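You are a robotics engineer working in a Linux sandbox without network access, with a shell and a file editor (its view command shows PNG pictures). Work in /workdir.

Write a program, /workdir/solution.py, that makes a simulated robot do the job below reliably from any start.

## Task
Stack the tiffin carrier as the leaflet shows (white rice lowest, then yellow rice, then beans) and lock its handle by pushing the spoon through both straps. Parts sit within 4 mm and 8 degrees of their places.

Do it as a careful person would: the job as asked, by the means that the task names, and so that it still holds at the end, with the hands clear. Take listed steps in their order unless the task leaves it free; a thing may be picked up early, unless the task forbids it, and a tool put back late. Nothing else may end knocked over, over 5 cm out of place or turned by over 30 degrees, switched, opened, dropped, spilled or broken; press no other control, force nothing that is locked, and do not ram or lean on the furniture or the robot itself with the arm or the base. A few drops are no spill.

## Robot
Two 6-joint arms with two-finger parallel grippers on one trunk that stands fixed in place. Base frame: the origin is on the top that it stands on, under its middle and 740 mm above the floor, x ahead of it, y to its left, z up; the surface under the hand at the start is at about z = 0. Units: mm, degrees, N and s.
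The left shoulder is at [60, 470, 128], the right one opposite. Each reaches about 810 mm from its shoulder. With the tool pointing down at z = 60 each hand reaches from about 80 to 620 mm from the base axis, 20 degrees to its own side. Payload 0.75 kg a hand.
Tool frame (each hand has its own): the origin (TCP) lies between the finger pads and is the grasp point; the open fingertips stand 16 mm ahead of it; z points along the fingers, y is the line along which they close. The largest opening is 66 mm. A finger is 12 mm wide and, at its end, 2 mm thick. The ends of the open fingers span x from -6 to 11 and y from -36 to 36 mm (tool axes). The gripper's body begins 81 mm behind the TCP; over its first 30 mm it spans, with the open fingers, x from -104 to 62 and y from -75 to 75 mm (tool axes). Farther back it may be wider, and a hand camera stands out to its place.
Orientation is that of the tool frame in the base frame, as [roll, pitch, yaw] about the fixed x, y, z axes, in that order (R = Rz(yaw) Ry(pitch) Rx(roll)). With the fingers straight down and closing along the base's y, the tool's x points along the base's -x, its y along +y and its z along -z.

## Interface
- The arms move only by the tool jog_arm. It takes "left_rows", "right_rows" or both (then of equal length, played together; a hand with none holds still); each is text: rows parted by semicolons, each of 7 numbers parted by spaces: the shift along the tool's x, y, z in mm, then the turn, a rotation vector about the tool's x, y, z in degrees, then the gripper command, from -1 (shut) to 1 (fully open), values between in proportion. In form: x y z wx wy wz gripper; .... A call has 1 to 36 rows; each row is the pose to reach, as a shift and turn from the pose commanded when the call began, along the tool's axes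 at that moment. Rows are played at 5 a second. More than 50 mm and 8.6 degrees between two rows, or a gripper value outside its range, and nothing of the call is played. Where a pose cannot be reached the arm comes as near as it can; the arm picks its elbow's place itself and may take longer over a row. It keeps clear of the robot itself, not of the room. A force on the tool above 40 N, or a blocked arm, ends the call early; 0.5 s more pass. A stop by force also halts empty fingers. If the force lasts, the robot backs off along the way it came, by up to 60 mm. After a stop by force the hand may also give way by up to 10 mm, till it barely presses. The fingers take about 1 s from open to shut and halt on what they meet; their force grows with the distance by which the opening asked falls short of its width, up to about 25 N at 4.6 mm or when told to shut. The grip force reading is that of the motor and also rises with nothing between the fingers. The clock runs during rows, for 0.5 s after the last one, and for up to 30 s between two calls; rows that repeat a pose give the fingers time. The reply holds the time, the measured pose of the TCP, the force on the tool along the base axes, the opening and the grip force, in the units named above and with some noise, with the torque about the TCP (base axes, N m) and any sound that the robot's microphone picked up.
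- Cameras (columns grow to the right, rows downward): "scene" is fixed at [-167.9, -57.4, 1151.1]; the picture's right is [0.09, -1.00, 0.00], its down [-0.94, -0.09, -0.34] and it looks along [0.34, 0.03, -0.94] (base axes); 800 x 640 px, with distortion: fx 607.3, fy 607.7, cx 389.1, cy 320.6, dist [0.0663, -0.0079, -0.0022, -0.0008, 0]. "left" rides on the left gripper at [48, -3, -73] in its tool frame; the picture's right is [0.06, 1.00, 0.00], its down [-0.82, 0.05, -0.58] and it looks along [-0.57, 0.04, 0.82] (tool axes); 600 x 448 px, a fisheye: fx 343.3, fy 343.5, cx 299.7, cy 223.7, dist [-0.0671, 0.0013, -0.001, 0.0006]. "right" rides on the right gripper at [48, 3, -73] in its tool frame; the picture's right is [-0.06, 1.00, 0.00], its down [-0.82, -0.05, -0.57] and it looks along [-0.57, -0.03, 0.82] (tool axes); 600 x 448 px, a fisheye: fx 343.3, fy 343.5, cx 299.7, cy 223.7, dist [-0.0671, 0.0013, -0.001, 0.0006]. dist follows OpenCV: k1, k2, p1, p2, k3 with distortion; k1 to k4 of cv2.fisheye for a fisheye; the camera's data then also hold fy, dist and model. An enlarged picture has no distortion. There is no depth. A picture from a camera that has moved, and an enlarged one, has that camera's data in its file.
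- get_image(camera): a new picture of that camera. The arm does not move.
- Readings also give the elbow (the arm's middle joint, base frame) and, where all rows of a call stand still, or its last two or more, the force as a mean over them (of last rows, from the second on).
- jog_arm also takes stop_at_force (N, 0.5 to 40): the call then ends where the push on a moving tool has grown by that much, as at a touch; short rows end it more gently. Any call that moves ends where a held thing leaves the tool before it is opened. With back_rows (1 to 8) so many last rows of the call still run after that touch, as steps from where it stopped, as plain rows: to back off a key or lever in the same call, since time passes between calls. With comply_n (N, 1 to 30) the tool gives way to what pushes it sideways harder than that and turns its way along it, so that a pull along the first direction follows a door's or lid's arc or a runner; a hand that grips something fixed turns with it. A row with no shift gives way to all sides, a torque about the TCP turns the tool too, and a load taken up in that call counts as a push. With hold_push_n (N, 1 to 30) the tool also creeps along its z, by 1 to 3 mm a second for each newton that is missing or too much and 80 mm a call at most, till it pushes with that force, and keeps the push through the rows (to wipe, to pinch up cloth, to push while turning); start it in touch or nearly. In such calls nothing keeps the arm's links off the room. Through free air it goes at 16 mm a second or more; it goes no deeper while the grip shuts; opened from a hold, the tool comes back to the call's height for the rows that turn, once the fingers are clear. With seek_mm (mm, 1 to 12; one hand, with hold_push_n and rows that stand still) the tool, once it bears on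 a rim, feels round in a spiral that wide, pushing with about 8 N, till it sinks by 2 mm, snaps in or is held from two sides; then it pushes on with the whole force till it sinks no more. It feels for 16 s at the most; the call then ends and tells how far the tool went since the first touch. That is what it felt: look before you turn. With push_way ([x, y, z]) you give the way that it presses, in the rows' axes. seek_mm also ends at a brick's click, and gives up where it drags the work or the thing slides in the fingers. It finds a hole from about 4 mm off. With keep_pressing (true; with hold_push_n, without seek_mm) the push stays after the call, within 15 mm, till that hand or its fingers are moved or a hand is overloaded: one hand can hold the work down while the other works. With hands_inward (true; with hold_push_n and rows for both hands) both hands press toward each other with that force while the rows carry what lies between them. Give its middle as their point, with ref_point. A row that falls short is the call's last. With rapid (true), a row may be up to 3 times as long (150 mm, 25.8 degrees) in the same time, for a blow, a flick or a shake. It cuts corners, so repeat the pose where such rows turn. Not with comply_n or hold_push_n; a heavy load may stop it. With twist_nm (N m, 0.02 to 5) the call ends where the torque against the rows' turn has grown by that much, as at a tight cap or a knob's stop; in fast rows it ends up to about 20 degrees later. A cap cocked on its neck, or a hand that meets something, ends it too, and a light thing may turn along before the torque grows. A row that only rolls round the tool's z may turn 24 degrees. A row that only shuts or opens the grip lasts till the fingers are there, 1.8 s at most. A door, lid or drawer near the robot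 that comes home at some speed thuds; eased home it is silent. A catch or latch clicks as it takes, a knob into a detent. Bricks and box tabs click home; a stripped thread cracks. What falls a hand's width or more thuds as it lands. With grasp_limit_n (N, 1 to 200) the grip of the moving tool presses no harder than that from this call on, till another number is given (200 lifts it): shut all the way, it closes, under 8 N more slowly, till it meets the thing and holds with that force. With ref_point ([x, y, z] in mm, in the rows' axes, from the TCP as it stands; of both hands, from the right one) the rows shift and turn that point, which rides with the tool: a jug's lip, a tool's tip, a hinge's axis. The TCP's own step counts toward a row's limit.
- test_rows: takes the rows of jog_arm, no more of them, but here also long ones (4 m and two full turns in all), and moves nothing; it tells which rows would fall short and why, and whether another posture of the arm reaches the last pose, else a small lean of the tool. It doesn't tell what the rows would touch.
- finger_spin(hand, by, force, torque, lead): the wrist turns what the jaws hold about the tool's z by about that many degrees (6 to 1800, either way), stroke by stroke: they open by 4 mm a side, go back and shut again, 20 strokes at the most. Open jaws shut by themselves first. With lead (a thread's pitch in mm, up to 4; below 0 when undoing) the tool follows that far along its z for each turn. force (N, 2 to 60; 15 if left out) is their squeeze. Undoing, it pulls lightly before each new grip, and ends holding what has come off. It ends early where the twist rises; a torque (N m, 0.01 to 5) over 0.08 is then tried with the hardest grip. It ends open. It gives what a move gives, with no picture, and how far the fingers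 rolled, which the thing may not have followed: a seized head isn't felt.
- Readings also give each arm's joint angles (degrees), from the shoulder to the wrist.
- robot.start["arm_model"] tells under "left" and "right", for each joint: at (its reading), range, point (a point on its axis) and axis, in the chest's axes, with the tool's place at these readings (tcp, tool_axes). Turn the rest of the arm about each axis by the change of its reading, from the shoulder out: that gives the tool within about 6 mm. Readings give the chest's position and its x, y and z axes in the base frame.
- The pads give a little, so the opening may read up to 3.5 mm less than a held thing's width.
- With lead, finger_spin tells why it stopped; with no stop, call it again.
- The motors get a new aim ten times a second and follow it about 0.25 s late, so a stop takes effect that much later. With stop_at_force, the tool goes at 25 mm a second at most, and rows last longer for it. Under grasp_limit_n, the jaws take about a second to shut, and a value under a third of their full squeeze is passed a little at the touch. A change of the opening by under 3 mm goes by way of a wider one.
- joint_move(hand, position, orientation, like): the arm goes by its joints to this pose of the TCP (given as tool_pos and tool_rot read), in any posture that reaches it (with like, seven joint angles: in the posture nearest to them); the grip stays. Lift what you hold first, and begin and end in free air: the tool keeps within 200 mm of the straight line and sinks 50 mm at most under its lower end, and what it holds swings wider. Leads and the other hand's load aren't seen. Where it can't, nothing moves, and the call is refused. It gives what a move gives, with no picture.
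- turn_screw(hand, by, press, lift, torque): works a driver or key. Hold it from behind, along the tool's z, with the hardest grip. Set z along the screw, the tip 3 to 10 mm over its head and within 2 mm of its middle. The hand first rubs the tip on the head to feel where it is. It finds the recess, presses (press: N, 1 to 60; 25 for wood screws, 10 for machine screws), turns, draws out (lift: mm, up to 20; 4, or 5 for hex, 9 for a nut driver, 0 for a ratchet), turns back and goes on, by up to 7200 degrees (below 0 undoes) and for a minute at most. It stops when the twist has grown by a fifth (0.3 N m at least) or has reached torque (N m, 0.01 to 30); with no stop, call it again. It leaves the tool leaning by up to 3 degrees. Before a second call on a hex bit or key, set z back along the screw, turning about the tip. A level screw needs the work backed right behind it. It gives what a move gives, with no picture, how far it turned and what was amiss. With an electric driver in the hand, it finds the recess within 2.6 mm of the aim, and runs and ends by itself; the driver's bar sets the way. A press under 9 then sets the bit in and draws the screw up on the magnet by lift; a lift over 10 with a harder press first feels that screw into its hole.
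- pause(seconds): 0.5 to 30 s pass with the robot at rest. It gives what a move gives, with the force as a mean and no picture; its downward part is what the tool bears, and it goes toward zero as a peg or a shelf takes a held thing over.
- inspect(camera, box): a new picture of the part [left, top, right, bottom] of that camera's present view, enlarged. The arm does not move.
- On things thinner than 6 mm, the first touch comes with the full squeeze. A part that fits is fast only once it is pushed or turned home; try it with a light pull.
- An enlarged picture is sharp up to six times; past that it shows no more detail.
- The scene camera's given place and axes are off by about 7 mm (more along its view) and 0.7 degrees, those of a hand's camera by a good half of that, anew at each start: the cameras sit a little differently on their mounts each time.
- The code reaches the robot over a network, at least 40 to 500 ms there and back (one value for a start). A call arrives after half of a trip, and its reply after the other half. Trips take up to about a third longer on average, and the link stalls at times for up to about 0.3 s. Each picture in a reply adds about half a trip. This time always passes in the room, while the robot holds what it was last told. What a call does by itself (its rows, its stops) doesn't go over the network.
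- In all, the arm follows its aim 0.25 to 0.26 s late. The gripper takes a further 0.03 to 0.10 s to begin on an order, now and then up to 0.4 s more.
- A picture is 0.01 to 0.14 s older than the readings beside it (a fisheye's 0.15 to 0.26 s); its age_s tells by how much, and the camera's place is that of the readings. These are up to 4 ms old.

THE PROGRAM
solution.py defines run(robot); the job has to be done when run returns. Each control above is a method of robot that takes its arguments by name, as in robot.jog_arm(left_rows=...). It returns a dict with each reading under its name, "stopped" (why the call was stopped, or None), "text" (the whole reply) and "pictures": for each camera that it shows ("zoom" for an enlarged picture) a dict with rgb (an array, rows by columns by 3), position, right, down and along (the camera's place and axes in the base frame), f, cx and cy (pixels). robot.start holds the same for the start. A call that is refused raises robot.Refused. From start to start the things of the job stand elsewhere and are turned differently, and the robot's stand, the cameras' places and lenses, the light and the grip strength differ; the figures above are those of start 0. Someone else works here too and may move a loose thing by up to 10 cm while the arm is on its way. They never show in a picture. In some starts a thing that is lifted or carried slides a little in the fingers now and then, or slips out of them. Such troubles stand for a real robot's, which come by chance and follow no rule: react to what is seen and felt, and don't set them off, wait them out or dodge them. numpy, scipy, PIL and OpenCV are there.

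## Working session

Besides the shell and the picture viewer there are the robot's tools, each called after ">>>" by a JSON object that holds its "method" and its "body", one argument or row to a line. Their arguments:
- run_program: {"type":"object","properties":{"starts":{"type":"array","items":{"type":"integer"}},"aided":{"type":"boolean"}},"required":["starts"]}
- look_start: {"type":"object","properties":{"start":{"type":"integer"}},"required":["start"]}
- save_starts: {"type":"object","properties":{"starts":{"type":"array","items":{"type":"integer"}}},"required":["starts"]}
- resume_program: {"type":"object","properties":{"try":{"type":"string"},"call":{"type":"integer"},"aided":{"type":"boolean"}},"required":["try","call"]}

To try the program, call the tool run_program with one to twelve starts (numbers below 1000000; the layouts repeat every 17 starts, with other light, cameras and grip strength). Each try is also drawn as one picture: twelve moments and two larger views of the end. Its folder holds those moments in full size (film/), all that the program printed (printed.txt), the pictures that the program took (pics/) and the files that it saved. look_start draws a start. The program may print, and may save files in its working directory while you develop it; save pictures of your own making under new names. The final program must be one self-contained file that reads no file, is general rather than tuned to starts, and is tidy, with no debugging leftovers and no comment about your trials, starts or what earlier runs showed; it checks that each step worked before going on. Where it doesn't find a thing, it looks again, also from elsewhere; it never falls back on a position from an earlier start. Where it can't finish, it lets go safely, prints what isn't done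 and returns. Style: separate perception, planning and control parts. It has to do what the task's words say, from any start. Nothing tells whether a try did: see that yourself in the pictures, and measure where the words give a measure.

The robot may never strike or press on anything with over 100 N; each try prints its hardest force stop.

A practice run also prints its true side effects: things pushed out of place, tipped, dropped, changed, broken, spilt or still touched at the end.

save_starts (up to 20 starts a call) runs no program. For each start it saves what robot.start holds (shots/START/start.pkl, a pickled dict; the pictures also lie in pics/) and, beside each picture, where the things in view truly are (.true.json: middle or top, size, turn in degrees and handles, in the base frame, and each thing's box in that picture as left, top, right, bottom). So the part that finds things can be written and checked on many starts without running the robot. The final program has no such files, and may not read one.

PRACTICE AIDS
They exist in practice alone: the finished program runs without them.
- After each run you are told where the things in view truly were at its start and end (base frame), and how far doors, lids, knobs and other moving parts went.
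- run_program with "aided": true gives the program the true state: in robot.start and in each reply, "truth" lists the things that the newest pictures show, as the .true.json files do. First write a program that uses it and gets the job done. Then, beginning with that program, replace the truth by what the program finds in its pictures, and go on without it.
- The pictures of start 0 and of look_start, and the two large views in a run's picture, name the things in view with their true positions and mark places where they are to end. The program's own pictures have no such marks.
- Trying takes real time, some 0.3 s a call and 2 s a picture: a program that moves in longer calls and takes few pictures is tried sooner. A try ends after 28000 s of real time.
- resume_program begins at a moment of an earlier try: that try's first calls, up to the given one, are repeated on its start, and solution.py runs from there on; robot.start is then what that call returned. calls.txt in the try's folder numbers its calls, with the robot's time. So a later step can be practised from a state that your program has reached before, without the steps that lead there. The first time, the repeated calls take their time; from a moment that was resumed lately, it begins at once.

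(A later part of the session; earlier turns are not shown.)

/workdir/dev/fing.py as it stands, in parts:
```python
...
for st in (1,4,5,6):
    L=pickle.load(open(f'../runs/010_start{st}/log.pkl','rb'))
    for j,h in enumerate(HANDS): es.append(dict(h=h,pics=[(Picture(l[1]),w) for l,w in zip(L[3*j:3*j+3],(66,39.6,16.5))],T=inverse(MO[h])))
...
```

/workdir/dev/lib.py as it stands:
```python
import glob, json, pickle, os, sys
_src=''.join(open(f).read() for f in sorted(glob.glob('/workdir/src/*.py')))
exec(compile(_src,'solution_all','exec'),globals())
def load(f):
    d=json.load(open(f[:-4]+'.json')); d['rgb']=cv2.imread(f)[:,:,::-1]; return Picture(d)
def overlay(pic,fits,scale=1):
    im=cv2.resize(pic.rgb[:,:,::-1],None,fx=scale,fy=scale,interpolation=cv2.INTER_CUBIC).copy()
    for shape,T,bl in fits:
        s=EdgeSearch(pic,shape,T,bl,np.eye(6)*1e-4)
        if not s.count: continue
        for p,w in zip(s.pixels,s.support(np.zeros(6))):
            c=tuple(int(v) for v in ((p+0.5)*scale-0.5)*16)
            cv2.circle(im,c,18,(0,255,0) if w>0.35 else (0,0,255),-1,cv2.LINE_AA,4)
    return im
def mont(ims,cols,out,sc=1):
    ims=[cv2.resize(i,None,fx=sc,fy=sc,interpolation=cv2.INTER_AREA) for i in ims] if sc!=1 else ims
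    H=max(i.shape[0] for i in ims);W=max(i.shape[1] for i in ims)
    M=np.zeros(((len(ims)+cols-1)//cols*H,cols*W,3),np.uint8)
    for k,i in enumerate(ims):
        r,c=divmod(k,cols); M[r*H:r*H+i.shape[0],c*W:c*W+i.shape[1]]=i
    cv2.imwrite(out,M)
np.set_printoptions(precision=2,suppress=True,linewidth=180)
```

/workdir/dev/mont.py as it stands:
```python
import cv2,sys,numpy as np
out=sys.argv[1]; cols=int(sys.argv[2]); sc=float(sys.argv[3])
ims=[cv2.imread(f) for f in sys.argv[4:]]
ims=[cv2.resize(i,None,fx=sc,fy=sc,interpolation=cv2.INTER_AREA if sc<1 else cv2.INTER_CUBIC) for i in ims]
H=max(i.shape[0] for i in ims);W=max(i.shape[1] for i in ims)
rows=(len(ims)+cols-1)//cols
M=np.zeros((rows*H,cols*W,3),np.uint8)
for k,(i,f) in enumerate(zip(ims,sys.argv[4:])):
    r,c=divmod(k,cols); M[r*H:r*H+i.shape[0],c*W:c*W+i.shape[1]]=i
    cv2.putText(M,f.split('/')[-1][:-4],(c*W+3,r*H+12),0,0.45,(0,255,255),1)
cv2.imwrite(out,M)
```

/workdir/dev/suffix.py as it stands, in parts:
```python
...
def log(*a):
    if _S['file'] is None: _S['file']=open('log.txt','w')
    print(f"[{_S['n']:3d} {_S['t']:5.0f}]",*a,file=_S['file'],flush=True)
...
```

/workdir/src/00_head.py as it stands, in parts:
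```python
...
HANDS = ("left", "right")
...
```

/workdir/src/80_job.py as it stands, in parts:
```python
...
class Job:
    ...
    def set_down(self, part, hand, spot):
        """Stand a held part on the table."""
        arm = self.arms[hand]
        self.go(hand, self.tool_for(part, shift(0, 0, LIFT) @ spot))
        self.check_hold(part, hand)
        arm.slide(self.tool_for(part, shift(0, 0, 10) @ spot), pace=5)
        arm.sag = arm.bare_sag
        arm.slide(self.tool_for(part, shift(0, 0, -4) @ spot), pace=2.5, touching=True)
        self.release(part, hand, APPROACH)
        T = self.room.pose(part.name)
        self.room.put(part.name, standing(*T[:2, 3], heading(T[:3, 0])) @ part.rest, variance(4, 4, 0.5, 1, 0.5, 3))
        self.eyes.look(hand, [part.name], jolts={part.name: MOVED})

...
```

```bash
cd /workdir/runs/012_start12; grep -v " move " log.txt | cut -c1-120 | sed 's/ sd\[.*//' | awk '/plan lid/{f=1} f' | grep -v "fit . frame" | head -150
```

```text
[168   272] == plan lid right cost 2.1 tilt 0 at [ 0.  0. 16.] last True [183.3 -15.1 140.6]
[168   272] == pick lid
[168   272] == park left
[172   291]    fit r lid         q0.84 n205 d[-2.8  3.3 -3.6  0.4  0.4 -0. ]
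[174   294]    fit r lid         q0.83 n186 d[-0.2  1.  -1.2  0.   0.  -0. ]
[176   296]    fit r lid         q0.83 n177 d[-0.3 -0.   0.4 -0.3  0.  -0. ]
[178   297]    fit r lid         q0.83 n172 d[ 0.1 -0.   0.1 -0.1 -0.   0. ]
[180   299]    fit r lid         q0.84 n175 d[-0.2  0.2  0.1 -0.1 -0.  -0. ]
[181   301]  jaws right 0 -> 22.5
[183   303]    fit r lid         q0.83 n140 d[ 0.9 -0.8 -0.  -0.3  0.1  0. ]
[183   303] == insert lid
[183   303] == post_watcher lid
[188   320] == steer lid right
[189   320]    fit l lid         q0.69 n146 d[-2.7  2.2  1.8  0.3 -0.4 -0.3]
[190   320]    fit r lid         q0.84 n141 d[ 0.1  0.1 -0.  -0.1  0.3 -0. ]
[190   320]   WATCH lid est c[  2.8   1.3 217.3] rpy[ 0.4 -0.4 44.9] z203.1 true c[  1.8   1.4 214. ] yaw42 tilt1
[192   322]    fit l lid         q0.74 n142 d[ 0.1  0.2 -0.1  0.1 -0.2 -0. ]
[192   322]   WATCH lid est c[ -0.6  -0.7 208.5] rpy[ 0.1 -0.7 45.1] z194.3 true c[  0.  -0. 206.] yaw42 tilt1
[193   324] == steer lid right
[194   324]    fit l lid         q0.77 n147 d[-0.6 -0.1  0.2  0.   0.1 -0. ]
[195   324]    fit r lid         q0.82 n141 d[ 0.   0.1 -0.  -0.1  0.2 -0. ]
[195   324]   WATCH lid est c[  1.1   0.3 199.9] rpy[ 0.2 -0.6 44.8] z185.7 true c[  0.  -0. 198.] yaw42 tilt1
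[197   326]    fit l lid         q0.76 n147 d[ 0.  -0.3  0.1  0.  -0.1  0. ]
[197   326]   WATCH lid est c[ -1.   -1.4 200.1] rpy[ 0.  -0.7 44.5] z185.9 true c[ -0.8  -1.2 198. ] yaw41 tilt1
[199   328]    fit l lid         q0.77 n144 d[-0.1  0.2 -0.1  0.  -0.  -0. ]
[199   328]   WATCH lid est c[  0.6   0.2 200.5] rpy[ 0.1 -0.1 44.4] z186.3 true c[  1.    0.2 198. ] yaw41 tilt0
[201   331]    fit l lid         q0.78 n164 d[-0.3  0.1  0.1  0.   0.1 -0. ]
[202   331]    fit r lid         q0.81 n134 d[ 0.   0.  -0.  -0.   0.1 -0. ]
[202   331]   WATCH lid est c[  1.    3.2 181.7] rpy[-0.2 -0.  45.1] z167.5 true c[  0.4   3.1 179. ] yaw42 tilt0
[203   333] == steer lid right
[204   333]    fit l lid         q0.79 n165 d[-0.5  0.4  0.3  0.   0.  -0. ]
[205   333]    fit r lid         q0.79 n141 d[ 0.  -0.  -0.  -0.   0.1 -0. ]
[205   333]   WATCH lid est c[  0.5   4.2 164.1] rpy[-0.3 -0.  45. ] z149.9 true c[  0.2   4.1 161. ] yaw42 tilt0
[207   335]    fit l lid         q0.80 n164 d[-0.3  0.5  0.1  0.  -0.  -0. ]
[207   335]   WATCH lid est c[ -0.2  -1.8 163. ] rpy[ 0.6 -0.8 44.8] z148.8 true c[  0.2  -1.  161. ] yaw42 tilt1
[209   338]    fit l lid         q0.80 n165 d[-0.6  0.2  0.   0.3  0.9 -0. ]
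[210   338]    fit r lid         q0.81 n128 d[-0.3  0.1 -0.   0.1  0.3 -0. ]
[210   338]   WATCH lid est c[  1.    2.  156.9] rpy[-0.3  1.2 45. ] z142.8 true c[  0.6   2.2 154. ] yaw42 tilt2
[210   338] == release lid right
[211   340]  jaws right 44 -> 43.6
[214   343]    fit l lid         q0.78 n212 d[ 2.1  0.2 -1.3  0.1 -0.9  0. ]
[214   343] == plan handle left cost 0.2 tilt 8 at [ 0.   1.3 41.4] last True [183.2 -16.1 164.9]
[214   343] == pick handle
[214   343] == park right
[220   366]    fit l handle      q0.75 n309 d[ 1.2  0.4  1.1  0.3 -0.2  0. ]
[222   368]    fit l handle      q0.78 n270 d[-0.2  0.6 -0.   0.1 -0.   0. ]
[224   370]    fit l handle      q0.77 n255 d[ 0.2  0.1 -0.2 -0.1 -0.   0. ]
[226   372]    fit l handle      q0.75 n247 d[ 0.   0.   0.1 -0.1  0.   0. ]
[227   374]  jaws left 0 -> 15.1
[229   377]    fit l handle      q0.74 n148 d[-0.  -0.  -0.2 -0.3  0.  -0.1]
[229   377] == insert handle
[229   377] == post_watcher handle
[236   404] == steer handle left
[237   404]    fit r handle      q0.70 n357 d[-0.7  0.4  0.9  0.2 -0.   0.2]
[238   404]    fit l handle      q0.68 n147 d[ 0.  -0.1  0.  -0.1  0.1  0. ]
[238   404]   WATCH handle est c[  1.2  -3.4 234.1] rpy[ 0.5 -0.1  0.1] z205.1 true c[  2.3  -1.6 233. ] yaw0 tilt0
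[240   407]    fit r handle      q0.69 n363 d[-0.2 -0.1 -0.1  0.  -0.   0.1]
[240   407]   WATCH handle est c[  0.2  -0.3 226.8] rpy[-0.4 -0.4 -0.2] z197.8 true c[  1.    0.2 226. ] yaw-1 tilt0
[241   408] == steer handle left
[242   408]    fit r handle      q0.66 n389 d[-0.   0.3 -0.   0.1  0.   0.1]
[243   408]    fit l handle      q0.67 n148 d[-0.  -0.   0.1  0.   0.1 -0. ]
[243   408]   WATCH handle est c[ -0.5  -1.2 215.3] rpy[-0.2 -0.4 -0. ] z186.3 true c[  0.  -0. 215.] yaw0 tilt0
[245   410]    fit r handle      q0.66 n388 d[-0.2 -0.1  0.  -0.1 -0.  -0. ]
[245   410]   WATCH handle est c[ -1.3   1.5 217. ] rpy[-0.5 -0.4 -0. ] z188.0 true c[ -1.4   1.8 217. ] yaw0 tilt0
[247   412]    fit r handle      q0.70 n362 d[-0.3 -0.2 -0.1 -0.1 -0.   0. ]
[247   412]   WATCH handle est c[ -0.4  -0.5 224.6] rpy[ 0.4  0.1 -0.1] z195.6 true c[  0.  -0. 224.] yaw0 tilt1
[249   414]    fit r handle      q0.69 n371 d[ 0.3 -0.   0.1 -0.1 -0.1 -0.1]
[249   414]   WATCH handle est c[  1.1  -1.6 220.1] rpy[0.4 0.4 0.1] z191.1 true c[  1.4  -1.8 220. ] yaw0 tilt1
[251   415]    fit r handle      q0.68 n383 d[0.  0.  0.1 0.  0.  0. ]
[251   415]   WATCH handle est c[  0.2   0.9 218. ] rpy[-0.3  0.1  0. ] z189.0 true c[  0.8   1.2 218. ] yaw0 tilt0
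[253   418]    fit r handle      q0.71 n349 d[ 0.1  0.4  0.2  0.1  0.  -0. ]
[254   418]    fit l handle      q0.69 n144 d[ 0. -0.  0.  0.  0. -0.]
[254   418]   WATCH handle est c[ -0.4  -2.3 201. ] rpy[-0.1 -0.7  0.1] z172.0 true c[  0.2  -1.  200. ] yaw0 tilt0
[256   420]    fit r handle      q0.70 n349 d[-0.   0.2 -0.2 -0.1  0.1 -0. ]
[257   420]    fit l handle      q0.67 n144 d[-0.  -0.1  0.  -0.1  0.   0. ]
[257   420]   WATCH handle est c[ -0.   -2.1 194.7] rpy[0.5 0.1 0.1] z165.7 true c[  1.2  -0.8 194. ] yaw0 tilt1
[257   420] == release handle left
[258   424]  jaws left 38 -> 38.2
[261   427]    fit r handle      q0.70 n369 d[-0.7 -1.4 -0.5 -0.5 -0.1 -0. ]
[261   427] == plan spoon right cost 1.4 tilt 8 at [79.6 -0.  -5. ] last True [196.1 -19.  170.9]
[261   427] == pick spoon
[261   427] == park left
[265   442]    fit r spoon       q0.87 n251 d[ 1.4  1.7  0.4  0.2 -0.4 -0.2]
[267   444]    fit r spoon       q0.88 n251 d[ 0.5 -0.   0.4  0.  -0.3 -0. ]
[269   446]    fit r spoon       q0.89 n251 d[ 0.4  0.3 -0.1  0.  -0.1 -0. ]
[270   449]  jaws right 0 -> 27.3
[272   451]    fit r spoon       q0.88 n241 d[ 0.  -0.4  0.2  0.2  0.1 -0. ]
[272   451] == insert spoon
[272   451] == post_watcher spoon
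[278   471] == steer spoon right
[279   471]    fit l spoon       q0.48 n 35 d[ 0.1  0.2 -0.8 -0.2 -0.1 -0.1]
[279   471]    fit l spoon       q0.51 n 35 d[ 0.  -0.   0.1 -1.1 -0.4 -0.5]
[280   471]    fit r spoon       q0.76 n241 d[-0.2 -0.1 -0.5  0.   0.2  0. ]
[280   471]   WATCH spoon est c[177.2   2.2 167.1] rpy[-0.1  0.   0. ] z170.1 true c[177.7   3.  164. ] yaw0 tilt1
[282   473]    fit l spoon       q0.52 n 46 d[-1.4  0.7 -2.6 -0.3 -0.1 -0. ]
[282   473]    fit l spoon       q0.55 n 44 d[ 0.3  0.5 -0.9 -1.2 -0.7 -1.2]
[283   473]    fit r spoon       q0.75 n241 d[-0.1 -0.  -0.3  0.1  0.1  0.1]
[283   473]   WATCH spoon est c[167.5  -0.3 167.1] rpy[-1.5  0.9  0.4] z170.1 true c[169.2  -0.7 165. ] yaw0 tilt2
[285   477]    fit l spoon       q0.52 n 60 d[-0.3  0.2 -0.7 -0.3 -0.2 -0.2]
[285   477]    fit l spoon       q0.52 n 60 d[-0.3  0.1 -0.2 -1.2 -0.7 -0.3]
[286   477]    fit r spoon       q0.79 n220 d[-0.  -0.4 -0.3  0.  -0.1  0.3]
[286   477]   WATCH spoon est c[143.2   1.9 170.3] rpy[-0.2 -1.   0.8] z173.3 true c[149.4   4.2 168. ] yaw2 tilt1
[287   482] == steer spoon right
[288   482]    fit l spoon       q0.61 n149 d[ 3.  -0.3 -0.3 -0.2 -0.7 -0.6]
[289   482]    fit r spoon       q0.55 n214 d[-0.  -1.1 -0.  -0.   0.2  0.7]
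[289   482]    fit r spoon       q0.62 n213 d[-0.8 -1.1 -2.5 -0.4  2.1  1. ]
[289   482]   WATCH spoon est c[ 60.3   1.2 169.9] rpy[-0.2  0.3 -0.1] z172.9 true c[ 64.1   1.4 168. ] yaw2 tilt1
[291   485]    fit l spoon       q0.61 n150 d[ 0.9  0.1 -0.8 -0.1 -0.4 -0.4]
[292   485]    fit r spoon       q0.60 n212 d[-0.1  0.2 -0.3 -0.   0.1 -0.1]
[292   485]   WATCH spoon est c[ 56.3  -1.9 169.5] rpy[-1.6 -0.3 -0.7] z172.5 true c[ 59.4  -0.7 168. ] yaw1 tilt2
[294   487]    fit l spoon       q0.61 n145 d[ 1.6 -0.1 -0.8 -0.1 -0.4 -0.3]
[295   487]    fit r spoon       q0.63 n202 d[-0.1  0.2 -0.4 -0.  -0.  -0. ]
[295   487]   WATCH spoon est c[ 54.4   1.1 171.8] rpy[-0.9 -0.7 -0.4] z174.8 true c[ 56.9   1.9 169. ] yaw1 tilt2
[297   489]    fit l spoon       q0.53 n156 d[-0.2  0.1 -1.2 -0.2 -0.2 -0.1]
[297   489]    fit l spoon       q0.51 n160 d[ 0.  -0.  -0.6 -2.1  0.9 -0.5]
[298   489]    fit r spoon       q0.67 n194 d[-0.   0.1 -0.4 -0.  -0.1  0. ]
[298   489]   WATCH spoon est c[ 51.   -0.3 172.3] rpy[-1.3  0.  -0.3] z175.3 true c[ 53.2   0.1 170. ] yaw1 tilt1
[300   491]    fit l spoon       q0.52 n155 d[-1.2  0.1 -0.9 -0.2  0.3  0.2]
[300   491]    fit l spoon       q0.63 n151 d[ 1.1  0.3 -0.7 -9.   0.3 -0.9]
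[301   491]    fit r spoon       q0.65 n150 d[-1.1 -0.1 -1.4  0.  -0.6  0.8]
[301   491]   WATCH spoon est c[ 53.   -1.5 171.4] rpy[-10.1   0.3  -0.4] z174.4 true c[ 55.3  -0.5 170. ] yaw1 tilt1
[303   493]    fit l spoon       q0.51 n150 d[-0.6 -0.3  0.6 -0.4  0.6  0.4]
[303   493]    fit l spoon       q0.55 n153 d[ 0.8  0.4  0.9 -8.3  1.6 -1.7]
[304   493]    fit r spoon       q0.63 n149 d[-0.1  0.1 -0.4  0.1 -0.1 -0.1]
[304   493]   WATCH spoon est c[ 54.3  -2.  170.9] rpy[-10.8  -0.1  -0.1] z173.9 true c[ 56.5  -1.3 169. ] yaw1 tilt2
[306   495]    fit l spoon       q0.45 n146 d[ 0.9 -0.1  0.2 -0.2 -0.3 -0.3]
[306   495]    fit l spoon       q0.60 n148 d[ 2.  -0.6 -0.8  7.5 -0.9  0.4]
[307   495]    fit r spoon       q0.72 n158 d[-1.5  0.8 -1.   0.6  0.3 -0.5]
[307   495]   WATCH spoon est c[ 56.6   0.6 170.3] rpy[-2.3 -0.8 -0.1] z173.3 true c[ 57.1   0.9 169. ] yaw2 tilt2
[309   499]    fit l spoon       q0.28 n 56 d[-0.4 -0.5  2.1  0.1 -0.  -0. ]
[309   499]    fit l spoon       q0.57 n154 d[ 2.2 -2.2  4.6  0.   2.4  2.9]
[310   499]    fit r spoon       q0.78 n133 d[-2.6 -0.5 -0.9  0.1  0.7 -1.1]
[310   499]   WATCH spoon est c[ 45.1   0.7 168.2] rpy[-0.4  2.5  1.3] z171.2 true c[ 43.9   0.1 167. ] yaw3 tilt2
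[311   503] == steer spoon right
[312   503]    fit l spoon       q0.35 n128 d[ 0.4 -0.3  2.1  0.2  0.   0.1]
[312   503]    fit l spoon       q0.51 n154 d[ 1.2 -2.9  3.1 -0.5  1.3  1.7]
[313   503]    fit r spoon       q0.70 n 95 d[-1.   2.   0.3  0.3  0.8 -1.4]
[313   503]   WATCH spoon est c[ 18.5   1.3 168. ] rpy[-0.9  2.2  0.7] z171.0 true c[ 17.3   0.3 167. ] yaw1 tilt1
[315   505]    fit l spoon       q0.55 n168 d[ 0.6 -0.3 -0.2  0.2 -0.6 -0.2]
[315   505]    fit l spoon       q0.57 n167 d[ 0.4 -1.4 -0.8  0.1 -1.4  1.1]
[316   505]    fit r spoon       q0.70 n 91 d[ 0.   0.1 -0.2  0.   0.   0. ]
[316   505]   WATCH spoon est c[ 15.2   1.2 170.4] rpy[-1.5  0.2  0.7] z173.4 true c[ 14.1   0.7 169. ] yaw1 tilt1
[318   507]    fit l spoon       q0.57 n162 d[ 0.3 -0.3  0.3  0.1 -0.3 -0.1]
[318   507]    fit l spoon       q0.57 n163 d[ 0.1 -0.9 -0.1 -0.  -0.8  0.8]
[319   507]    fit r spoon       q0.69 n 87 d[-0.   0.1 -0.1  0.  -0.   0. ]
[319   507]   WATCH spoon est c[ 12.7   0.9 170.6] rpy[-1.5  0.6  0.8] z173.6 true c[ 12.2   0.3 169. ] yaw1 tilt1
[319   507] == release spoon right
[320   510]  jaws right 48 -> 48.2
[323   513]    fit l spoon       q0.64 n159 d[-0.7  0.1 -2.7  0.3  0.2  0.2]
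[323   513] == park left
```

```bash
cd /workdir/runs/012_start12; python3 ../../dev/mont.py /workdir/dev/a.png 3 0.85 ov_039.jpg ov_051.jpg ov_052.jpg ov_056.jpg ov_057.jpg ov_069.jpg
```

```text
(no output)
```

View /workdir/dev/a.png

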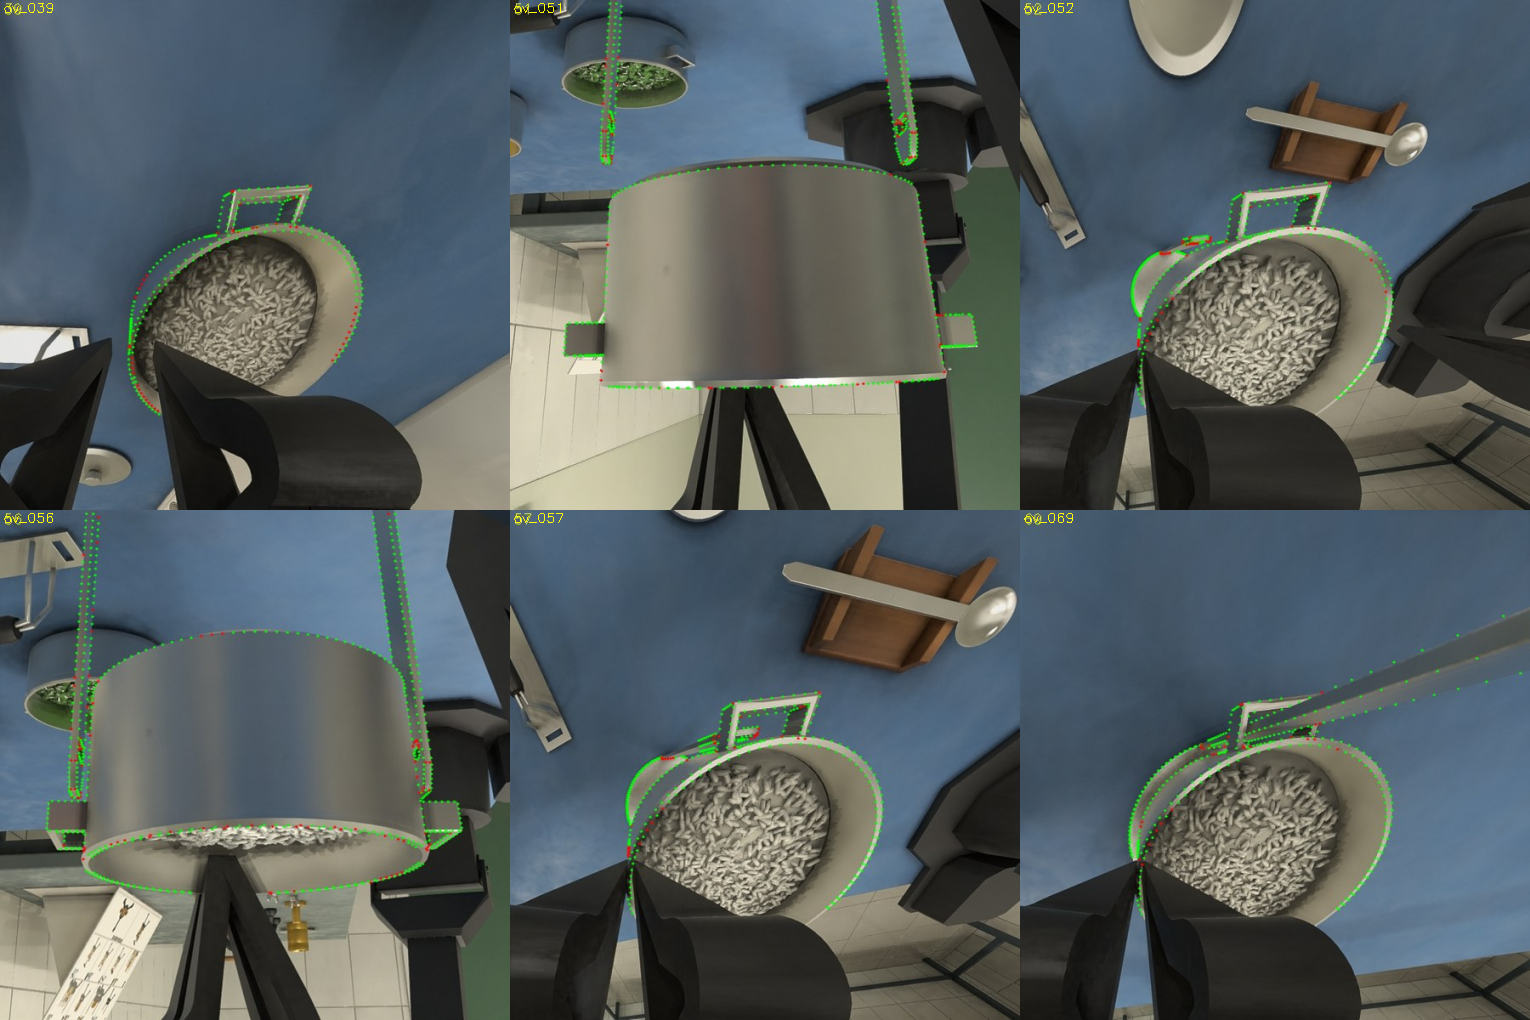

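```bash
cd /workdir/runs/012_start12; python3 ../../dev/mont.py /workdir/dev/a.png 3 0.85 ov_272.jpg ov_282.jpg ov_283.jpg ov_288.jpg ov_289.jpg ov_306.jpg ov_307.jpg ov_318.jpg ov_319.jpg; awk '/pick spoon/{f=1} f' log.txt | grep -E "move|fit . frame" | cut -c1-200 | sed 's/ sd\[.*//; s/  */ /g' | head -70
```

```text
[262 433] move l 23 want[ 37.03 -23.37 23.45 2.09 3.75 -58.51] miss[ 0.08 0.51 -1.42 0.07 0.64 0.37] xyz[ 2.3 -0.8 4.1] sag[-0.21 -1.13 0.24 -0.08 -0.56 -0.55] F[ 6. -4. 4.] w65.9
[263 439] move l 23 want[ 36.85 -23.81 24.81 2.02 3.1 -58.73] miss[-0.13 -0.95 0.65 0.11 -0.68 -0.11] xyz[-2. -0.2 0.6] sag[-0.1 -0.18 -0.4 -0.18 0.13 -0.42] F[ 4. -0. 2.] w65.9
[264 442] move r 11 want[-17.88 20.09 -3.68 -14.09 18.64 5.64] miss[-0.45 -0.13 1.07 0.59 -0.65 -0.49] xyz[-2.6 -2.9 -4.3] sag[ 0.13 -0.55 -0.91 0.04 0.3 0.11] F[-2. -2. 0.] w48.6
[266 444] move r 6 want[ 0.07 3.65 4.93 -1.23 -8.63 0.95] miss[-0.02 0.12 -0.69 0.09 0.16 -0.18] xyz[2.5 2.8 2.2] sag[ 0.14 -0.68 -0.23 -0.06 0.17 0.31] F[1. 0. 3.] w48.6
[268 446] move r 4 want[-0.03 2.69 3.63 -0.53 -5.78 0.61] miss[ 0.05 -0.1 -0.11 0. 0.18 0. ] xyz[0.1 0.4 1. ] sag[ 0.08 -0.59 -0.12 -0.08 0.02 0.32] F[-0. 1. 2.] w48.6
[271 451] move r 9 want[-0. -5.15 -3.82 0.26 8.95 -0.56] miss[ 0.11 -0.1 0.54 -0.01 0.19 0.17] xyz[-3. -2.4 -1.6] sag[-0.04 -0.5 -0.66 -0.09 -0.11 0.17] F[ 0. 0. -4.] w27.3
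[273 458] move l 24 want[-61.83 13.69 3.04 -11.79 -32.37 36.32] miss[-0.01 0.82 0.08 -0.1 0.27 -0.46] xyz[-0.2 -0.5 -5.9] sag[-0.09 -1. -0.48 -0.08 -0.14 0.05] F[-0. 0. 2.] w65.9
[274 458] fit l frame q0.54 n398 d[ 1.3 -3.6 1.4 -0.7 0. 0.5]
[274 458] fit l frame q0.54 n402 d[ 1.2 -3.6 1.3 -0.7 0. 1.1]
[275 462] move r 16 want[ -4.04 9.51 -23.18 -4.82 9.02 -46.94] miss[-0.09 0.18 0.34 -0.11 0.04 0.27] xyz[-0.8 -2. -2.7] sag[ 0.02 -0.74 -1.02 -0.07 0.02 -0.01] F[-5. -2. -1.] w27.3
[276 466] move r 16 want[ -7.12 8.56 -21.65 0.69 5.38 -52.39] miss[ 0.06 0.43 -0.75 0.02 0.55 0.15] xyz[0.9 1.2 0.6] sag[-0.06 -1.2 -0.28 -0.14 -0.44 -0.12] F[-6. -3. -4.] w27.3
[277 470] move r 12 want[ 14.94 26.9 -44.08 -0.03 16.8 -2.38] miss[-0.19 0.08 0.05 -0.02 -0.05 -0.17] xyz[ 1.5 -1.2 -1.1] sag[ 0.12 -1.3 -0.33 -0.14 -0.34 0.07] F[ -9. -11. -5.] w27.3
[278 471] move r 2 want[ 0.85 -1.4 2.15 -0.01 -0.75 0.93] miss[-0.01 0.97 -0.99 -0.33 0.19 -0. ] xyz[ 2.6 1.2 -3.9] sag[ 0.13 -2.27 0.66 0.2 -0.53 0.08] F[10. 12. 4.] w27.3
[279 471] fit l frame q0.50 n435 d[-0.3 2. -0.9 0.2 0. -0. ]
[280 471] fit r frame q0.64 n210 d[-0.1 0.5 -2.3 -0. 0.2 -0.2]
[281 473] move r 2 want[0.74 0. 0. 0. 1.29 0. ] miss[-0.02 -0.87 1.64 0.15 -0.62 0.25] xyz[-1.8 -1.8 -0.3] sag[ 0.15 -1.39 -0.97 0.05 0.08 -0.16] F[5. 5. 1.] w27.3
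[282 473] fit l frame q0.51 n432 d[-0. 0.5 0. 0.1 0. -0. ]
[283 473] fit r frame q0.57 n190 d[-1.4 -1.1 -0.8 -0.2 0.3 0.1]
[284 477] move r 10 want[ 2.68 -6.38 10.85 -0.17 -5.74 3.81] miss[ 0.26 0.39 -0.88 -0.09 0.38 -0.3 ] xyz[-0.8 2.5 1.1] sag[ 0.15 -1.39 -0.97 0.05 0.08 -0.16] F[ 9. 11. 4.] w27.3
[285 477] fit l frame q0.22 n336 d[-4.1 -1. 0.2 -0.1 -0.4 -0.3]
[286 477] fit r frame q0.52 n202 d[-6.6 -0.3 1.6 -0.1 0.9 -0.3]
[287 482] move r 17 want[ 8.52 -8.73 15.14 0.56 -4.84 10.18] miss[ 0.11 0.06 -0.29 0.48 -0.06 -0.1 ] xyz[-1.7 2.3 0.9] sag[ 0.01 -1.43 -0.62 -0.21 0.24 -0.01] F[6. 9. 3.] w27.3
[288 482] fit l frame q0.57 n195 d[-7. -0.1 0. 0.1 -0.1 -0.5]
[289 482] fit r frame q0.52 n135 d[ 1.8 1.1 0.2 0.2 -0.2 -0.2]
[290 485] move r 3 want[ 1.17 0. 0. -0.82 0.94 0.82] miss[-0.22 -0.34 0.47 -0.08 0.1 0.17] xyz[ 0.9 -3. 0.5] sag[ 0.23 -1.09 -1.09 -0.11 0.14 -0.18] F[ 0. 0. -2.] w27.3
[291 485] fit l frame q0.59 n298 d[-0.6 -0.3 0.3 0. -0.4 -0.2]
[292 485] fit r frame q0.41 n108 d[-0.3 -0.6 -0.9 -0.1 0.1 0. ]
[293 487] move r 2 want[ 0.51 0. 0. 0. -0.21 0. ] miss[ 0.1 -0.28 0.14 -0.15 -0.38 0.15] xyz[-0. 0.7 1.7] sag[ 0.13 -0.82 -1.23 0.06 0.52 -0.33] F[5. 8. 2.] w27.3
[294 487] fit l frame q0.60 n294 d[-0.1 -0.1 0.1 0. -0.3 -0.1]
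[295 487] fit r frame q0.50 n 98 d[ 0.3 -1.4 -1.3 -0.3 0.2 -0. ]
[296 489] move r 2 want[0. 0. 0.62 0.48 0. 0. ] miss[ 0.23 -0.31 -0.08 0.02 0.08 0.18] xyz[-1.9 0.7 3.1] sag[-0.09 -0.5 -1.15 0.05 0.45 -0.51] F[3. 6. 2.] w27.3
[297 489] fit l frame q0.60 n293 d[-0.3 -0.1 -0.1 0. -0.2 -0. ]
[298 489] fit r frame q0.47 n111 d[ 0.1 -0.1 -0.9 -0.1 0.1 -0. ]
[299 491] move r 2 want[-0.14 0. 0.64 0. -0.54 0. ] miss[-0.04 -0.25 -0.15 0.33 0.18 -0.23] xyz[-0.9 0. 2.8] sag[-0.06 -0.25 -0.99 -0.26 0.27 -0.28] F[2. 6. 2.] w27.3
[300 491] fit l frame q0.60 n288 d[-0.1 -0.1 0.1 0. -0.2 -0. ]
[301 491] fit r frame q0.49 n109 d[ 0.1 0.2 -0.2 0.1 0. -0. ]
[302 493] move r 2 want[ 0.51 0. 0. -0.95 -0.44 0. ] miss[-0.06 -0.24 0.44 -0.18 0.12 0.17] xyz[ 0. -2.4 -0.1] sag[ 0. -0.01 -1.42 -0.06 0.15 -0.45] F[-3. -6. -4.] w27.3
[303 493] fit l frame q0.60 n288 d[-0. -0.1 0.1 0. -0.1 0. ]
[304 493] fit r frame q0.47 n106 d[-0.7 -0.2 0.7 0.1 -0.1 0.1]
[305 495] move r 2 want[ 0.44 0. 0. -0.44 -0.59 0. ] miss[-0.23 -0. 0.03 0.19 0.05 0.17] xyz[ 1. -0.9 -0.2] sag[ 0.23 -0.01 -1.44 -0.25 0.11 -0.62] F[-3. -8. -3.] w27.3
[306 495] fit l frame q0.61 n293 d[-0. 0.1 -0.1 0. -0.1 0. ]
[307 495] fit r frame q0.50 n 96 d[-0.4 -0.3 0.1 0. 0. -0. ]
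[308 499] move r 9 want[ 2.45 -3.62 6.21 1.23 -4.32 2.93] miss[-0.88 1.44 -1.37 -0.82 0.27 -0.62] xyz[11.4 -0.2 -4.6] sag[ 0.23 -0.01 -1.44 -0.25 0.11 -0.62] F[ 8. 5. -0.] w27.2
[309 499] fit l frame q0.55 n301 d[-0.5 -0.2 0. 0. -0.1 -0.1]
[310 499] fit r frame q0.53 n127 d[-1.2 -0.6 0.5 0.1 0.3 0.1]
[311 503] move r 12 want[ 4.8 -2.78 4.1 -2.69 -1.26 6.33] miss[-0.26 1.31 -1.47 -0.09 0.43 -0.82] xyz[ 4. 3.4 -3.1] sag[ 0.23 -0.01 -1.44 -0.25 0.11 -0.62] F[4. 8. 3.] w26.9
[312 503] fit l frame q0.56 n297 d[-0.2 0.7 -0.2 -0.1 -0.1 0.1]
[313 503] fit r frame q0.47 n 77 d[ 0.2 0.8 0.6 0.1 -0.1 0.1]
[314 505] move r 3 want[ 1.4 0. -0.21 -1.81 1.15 1.45] miss[-0.01 0.16 -0.74 -0.19 0.26 -0.5 ] xyz[1.3 1.3 2.7] sag[ 0.23 -0.01 -1.44 -0.25 0.11 -0.62] F[ 0. -3. -2.] w26.9
[315 505] fit l frame q0.59 n274 d[-0.1 0.4 -0.1 -0. -0.1 0.1]
[316 505] fit r frame q0.48 n 72 d[ 0.6 0.1 0.2 0. 0. -0.1]
[317 507] move r 2 want[0. 0. 0.53 0.5 0. 0.41] miss[ 0.24 -0.12 -0.22 -0.12 -0.08 -0.2 ] xyz[-1.1 1.5 2.3] sag[ 0.23 -0.01 -1.44 -0.25 0.11 -0.62] F[-2. -5. -1.] w26.9
[318 507] fit l frame q0.59 n272 d[-0.1 0.1 0.1 -0.1 -0.1 0.1]
[319 507] fit r frame q0.44 n 71 d[ 0.3 -0. 0.2 0.1 -0. -0.1]
[321 512] move r 5 want[ 0.6 0.24 -4.88 -0.06 4.66 -0.38] miss[-0.1 0.27 0.93 0.17 -0.06 0.3 ] xyz[-0.5 -2.1 -7.3] sag[ 0.24 -0.84 -1.01 -0.16 0.08 0.04] F[-3. -9. -4.] w48.2
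[322 513] move r 2 want[ 0. 0.44 -3.59 -0.07 3.08 -0.66] miss[ 0.11 0.06 -0.33 0.1 0.24 0.18] xyz[-1.1 0.7 1.1] sag[ 0.18 -0.89 -0.65 -0.19 -0.17 -0.12] F[ -4. -10. -4.] w48.2
[323 513] fit l frame q0.59 n263 d[-0.1 0.1 -0. -0.1 -0. 0.1]
[324 519] move l 23 want[ 61.49 -14.04 -3.73 11.88 33.09 -35.99] miss[-0.43 -1.15 0.4 0.02 -0.02 0.39] xyz[-4.4 -1.6 2.6] sag[ 0.04 -0.08 -0.67 -0.29 0.02 -0.24] F[ 0. -1. -3.] w65.9
[325 524] move r 20 want[-34.97 -23.61 20.34 5.94 3.53 48.94] miss[ 0.78 0.06 -0.06 0.49 -0.08 0.07] xyz[-3.1 5.9 -0.2] sag[-0.24 -0.87 -0.36 -0.1 -0.13 -0.03] F[5. 5. 4.] w66.0
[326 529] move r 20 want[-35.95 -23.81 20.52 5.49 3.63 49.16] miss[ 0.12 -0.69 0.17 0.25 -0.18 0.07] xyz[-1.9 1.3 1.9] sag[-0.2 -0.14 -0.43 -0.09 0.03 -0.02] F[4. 1. 4.] w66.0
```

View /workdir/dev/a.png

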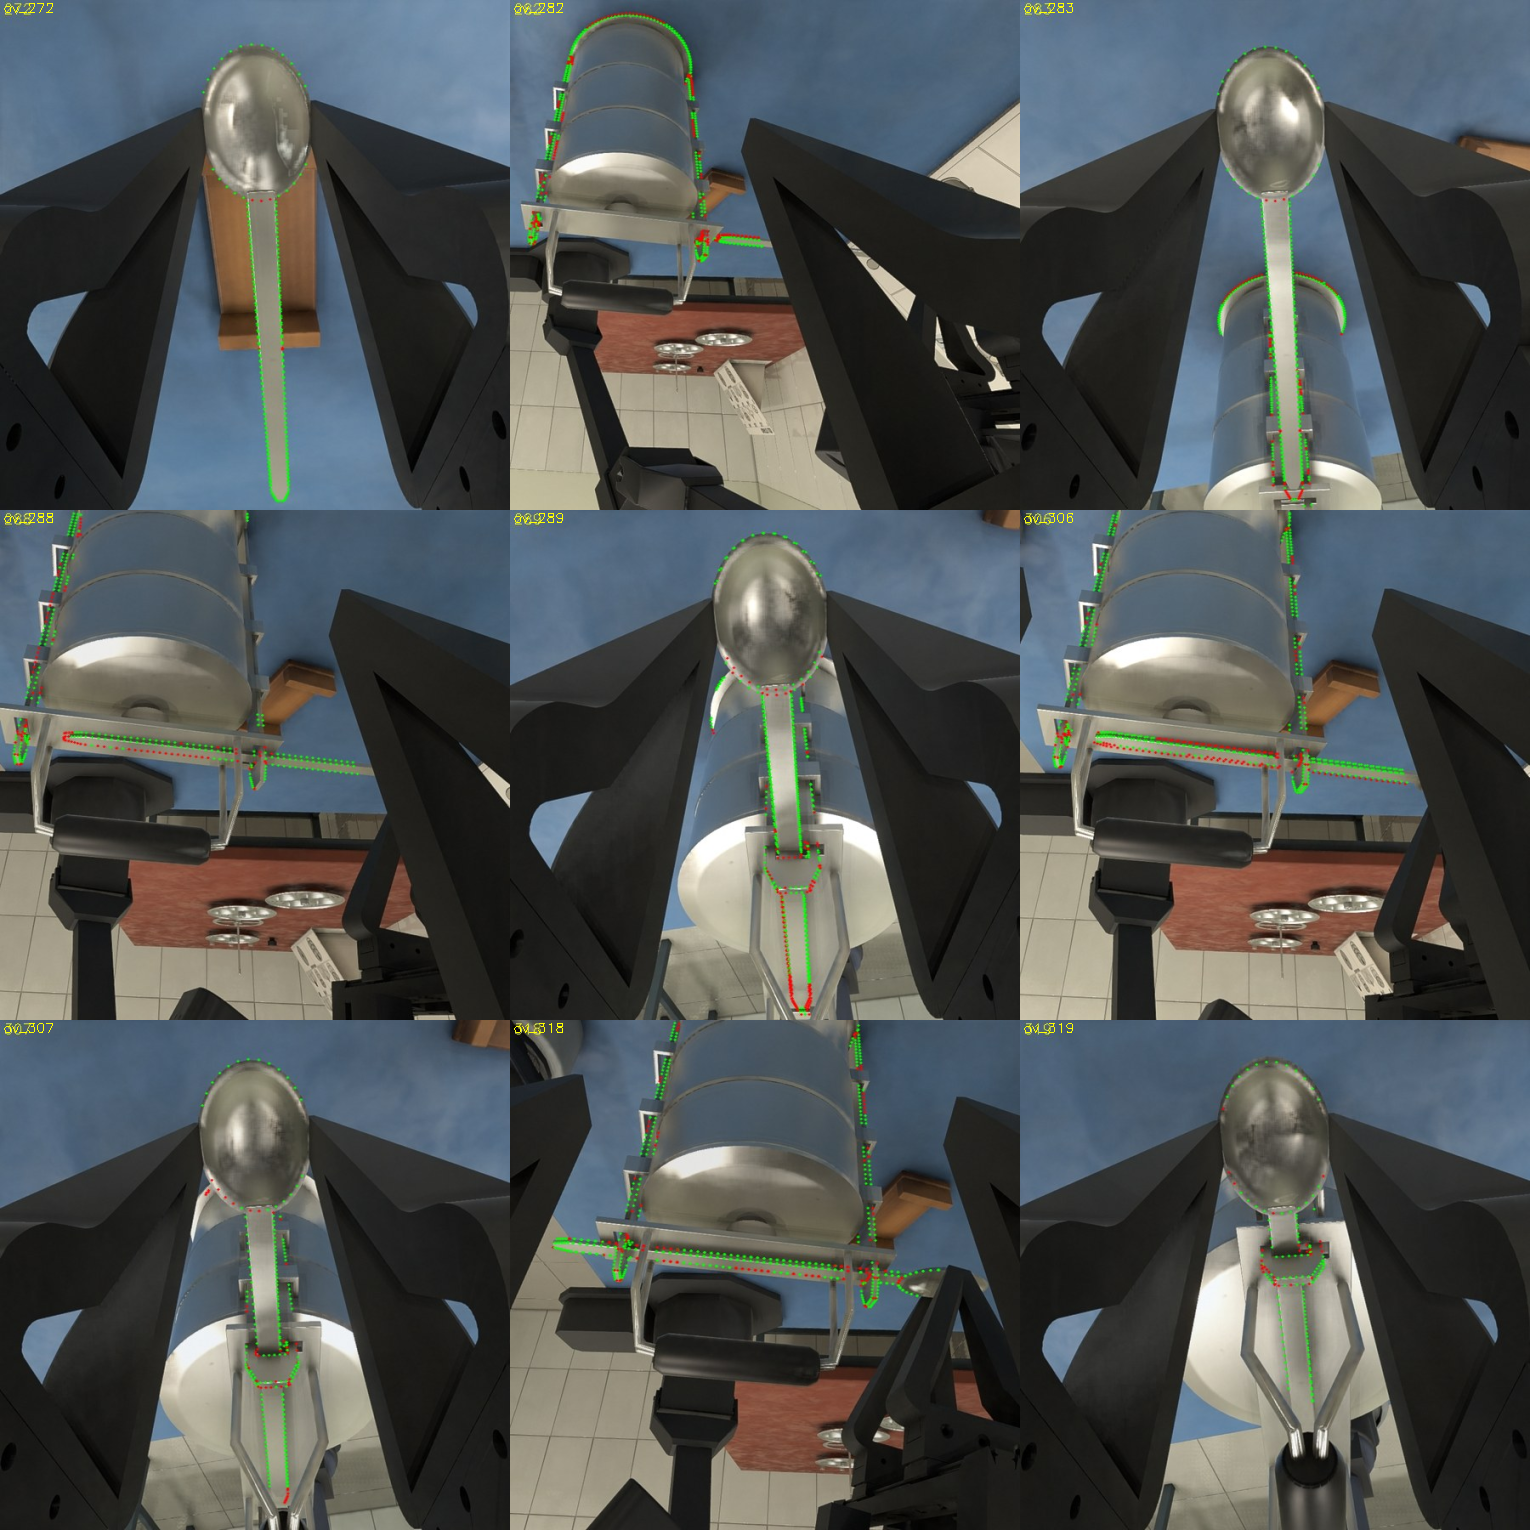

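```bash
cd /workdir/dev; cat > t_fric.py <<'E'
from lib import *
import matplotlib; matplotlib.use('Agg'); import matplotlib.pyplot as plt
F,M=pickle.load(open(sys.argv[1]+'/log.pkl','rb'))
fig,ax=plt.subplots(6,2,figsize=(18,13))
for c,h in enumerate(HANDS):
    m=[x for x in M if x['hand']==h and not x['touching']]
    for j in range(6):
        lag=np.array([x['sag'][j]+x['slack'][j] for x in m]); got=np.array([x['got'][j] for x in m]); want=np.array([x['want'][j] for x in m])
        col=['r' if g>0.08 else 'b' if g<-0.08 else 'k' for g in got]
        ax[j,c].plot(lag,c='0.8'); ax[j,c].scatter(range(len(m)),lag,c=col,s=[10 if abs(g)<2 else 45 for g in got],zorder=3); ax[j,c].grid()
        for i,x in enumerate(m):
            if x['load']: ax[j,c].axvspan(i-.5,i+.5,color='y',alpha=.15,lw=0)
        ax[j,c].set_ylabel(f'{h} j{j}')
plt.tight_layout(); plt.savefig('a.png',dpi=85)
E
python3 t_fric.py ../runs/012_start12
```

```text
Traceback (most recent call last):
  File "/workdir/dev/t_fric.py", line 2, in <module>
    import matplotlib; matplotlib.use('Agg'); import matplotlib.pyplot as plt
    ^^^^^^^^^^^^^^^^^
ModuleNotFoundError: No module named 'matplotlib'
```

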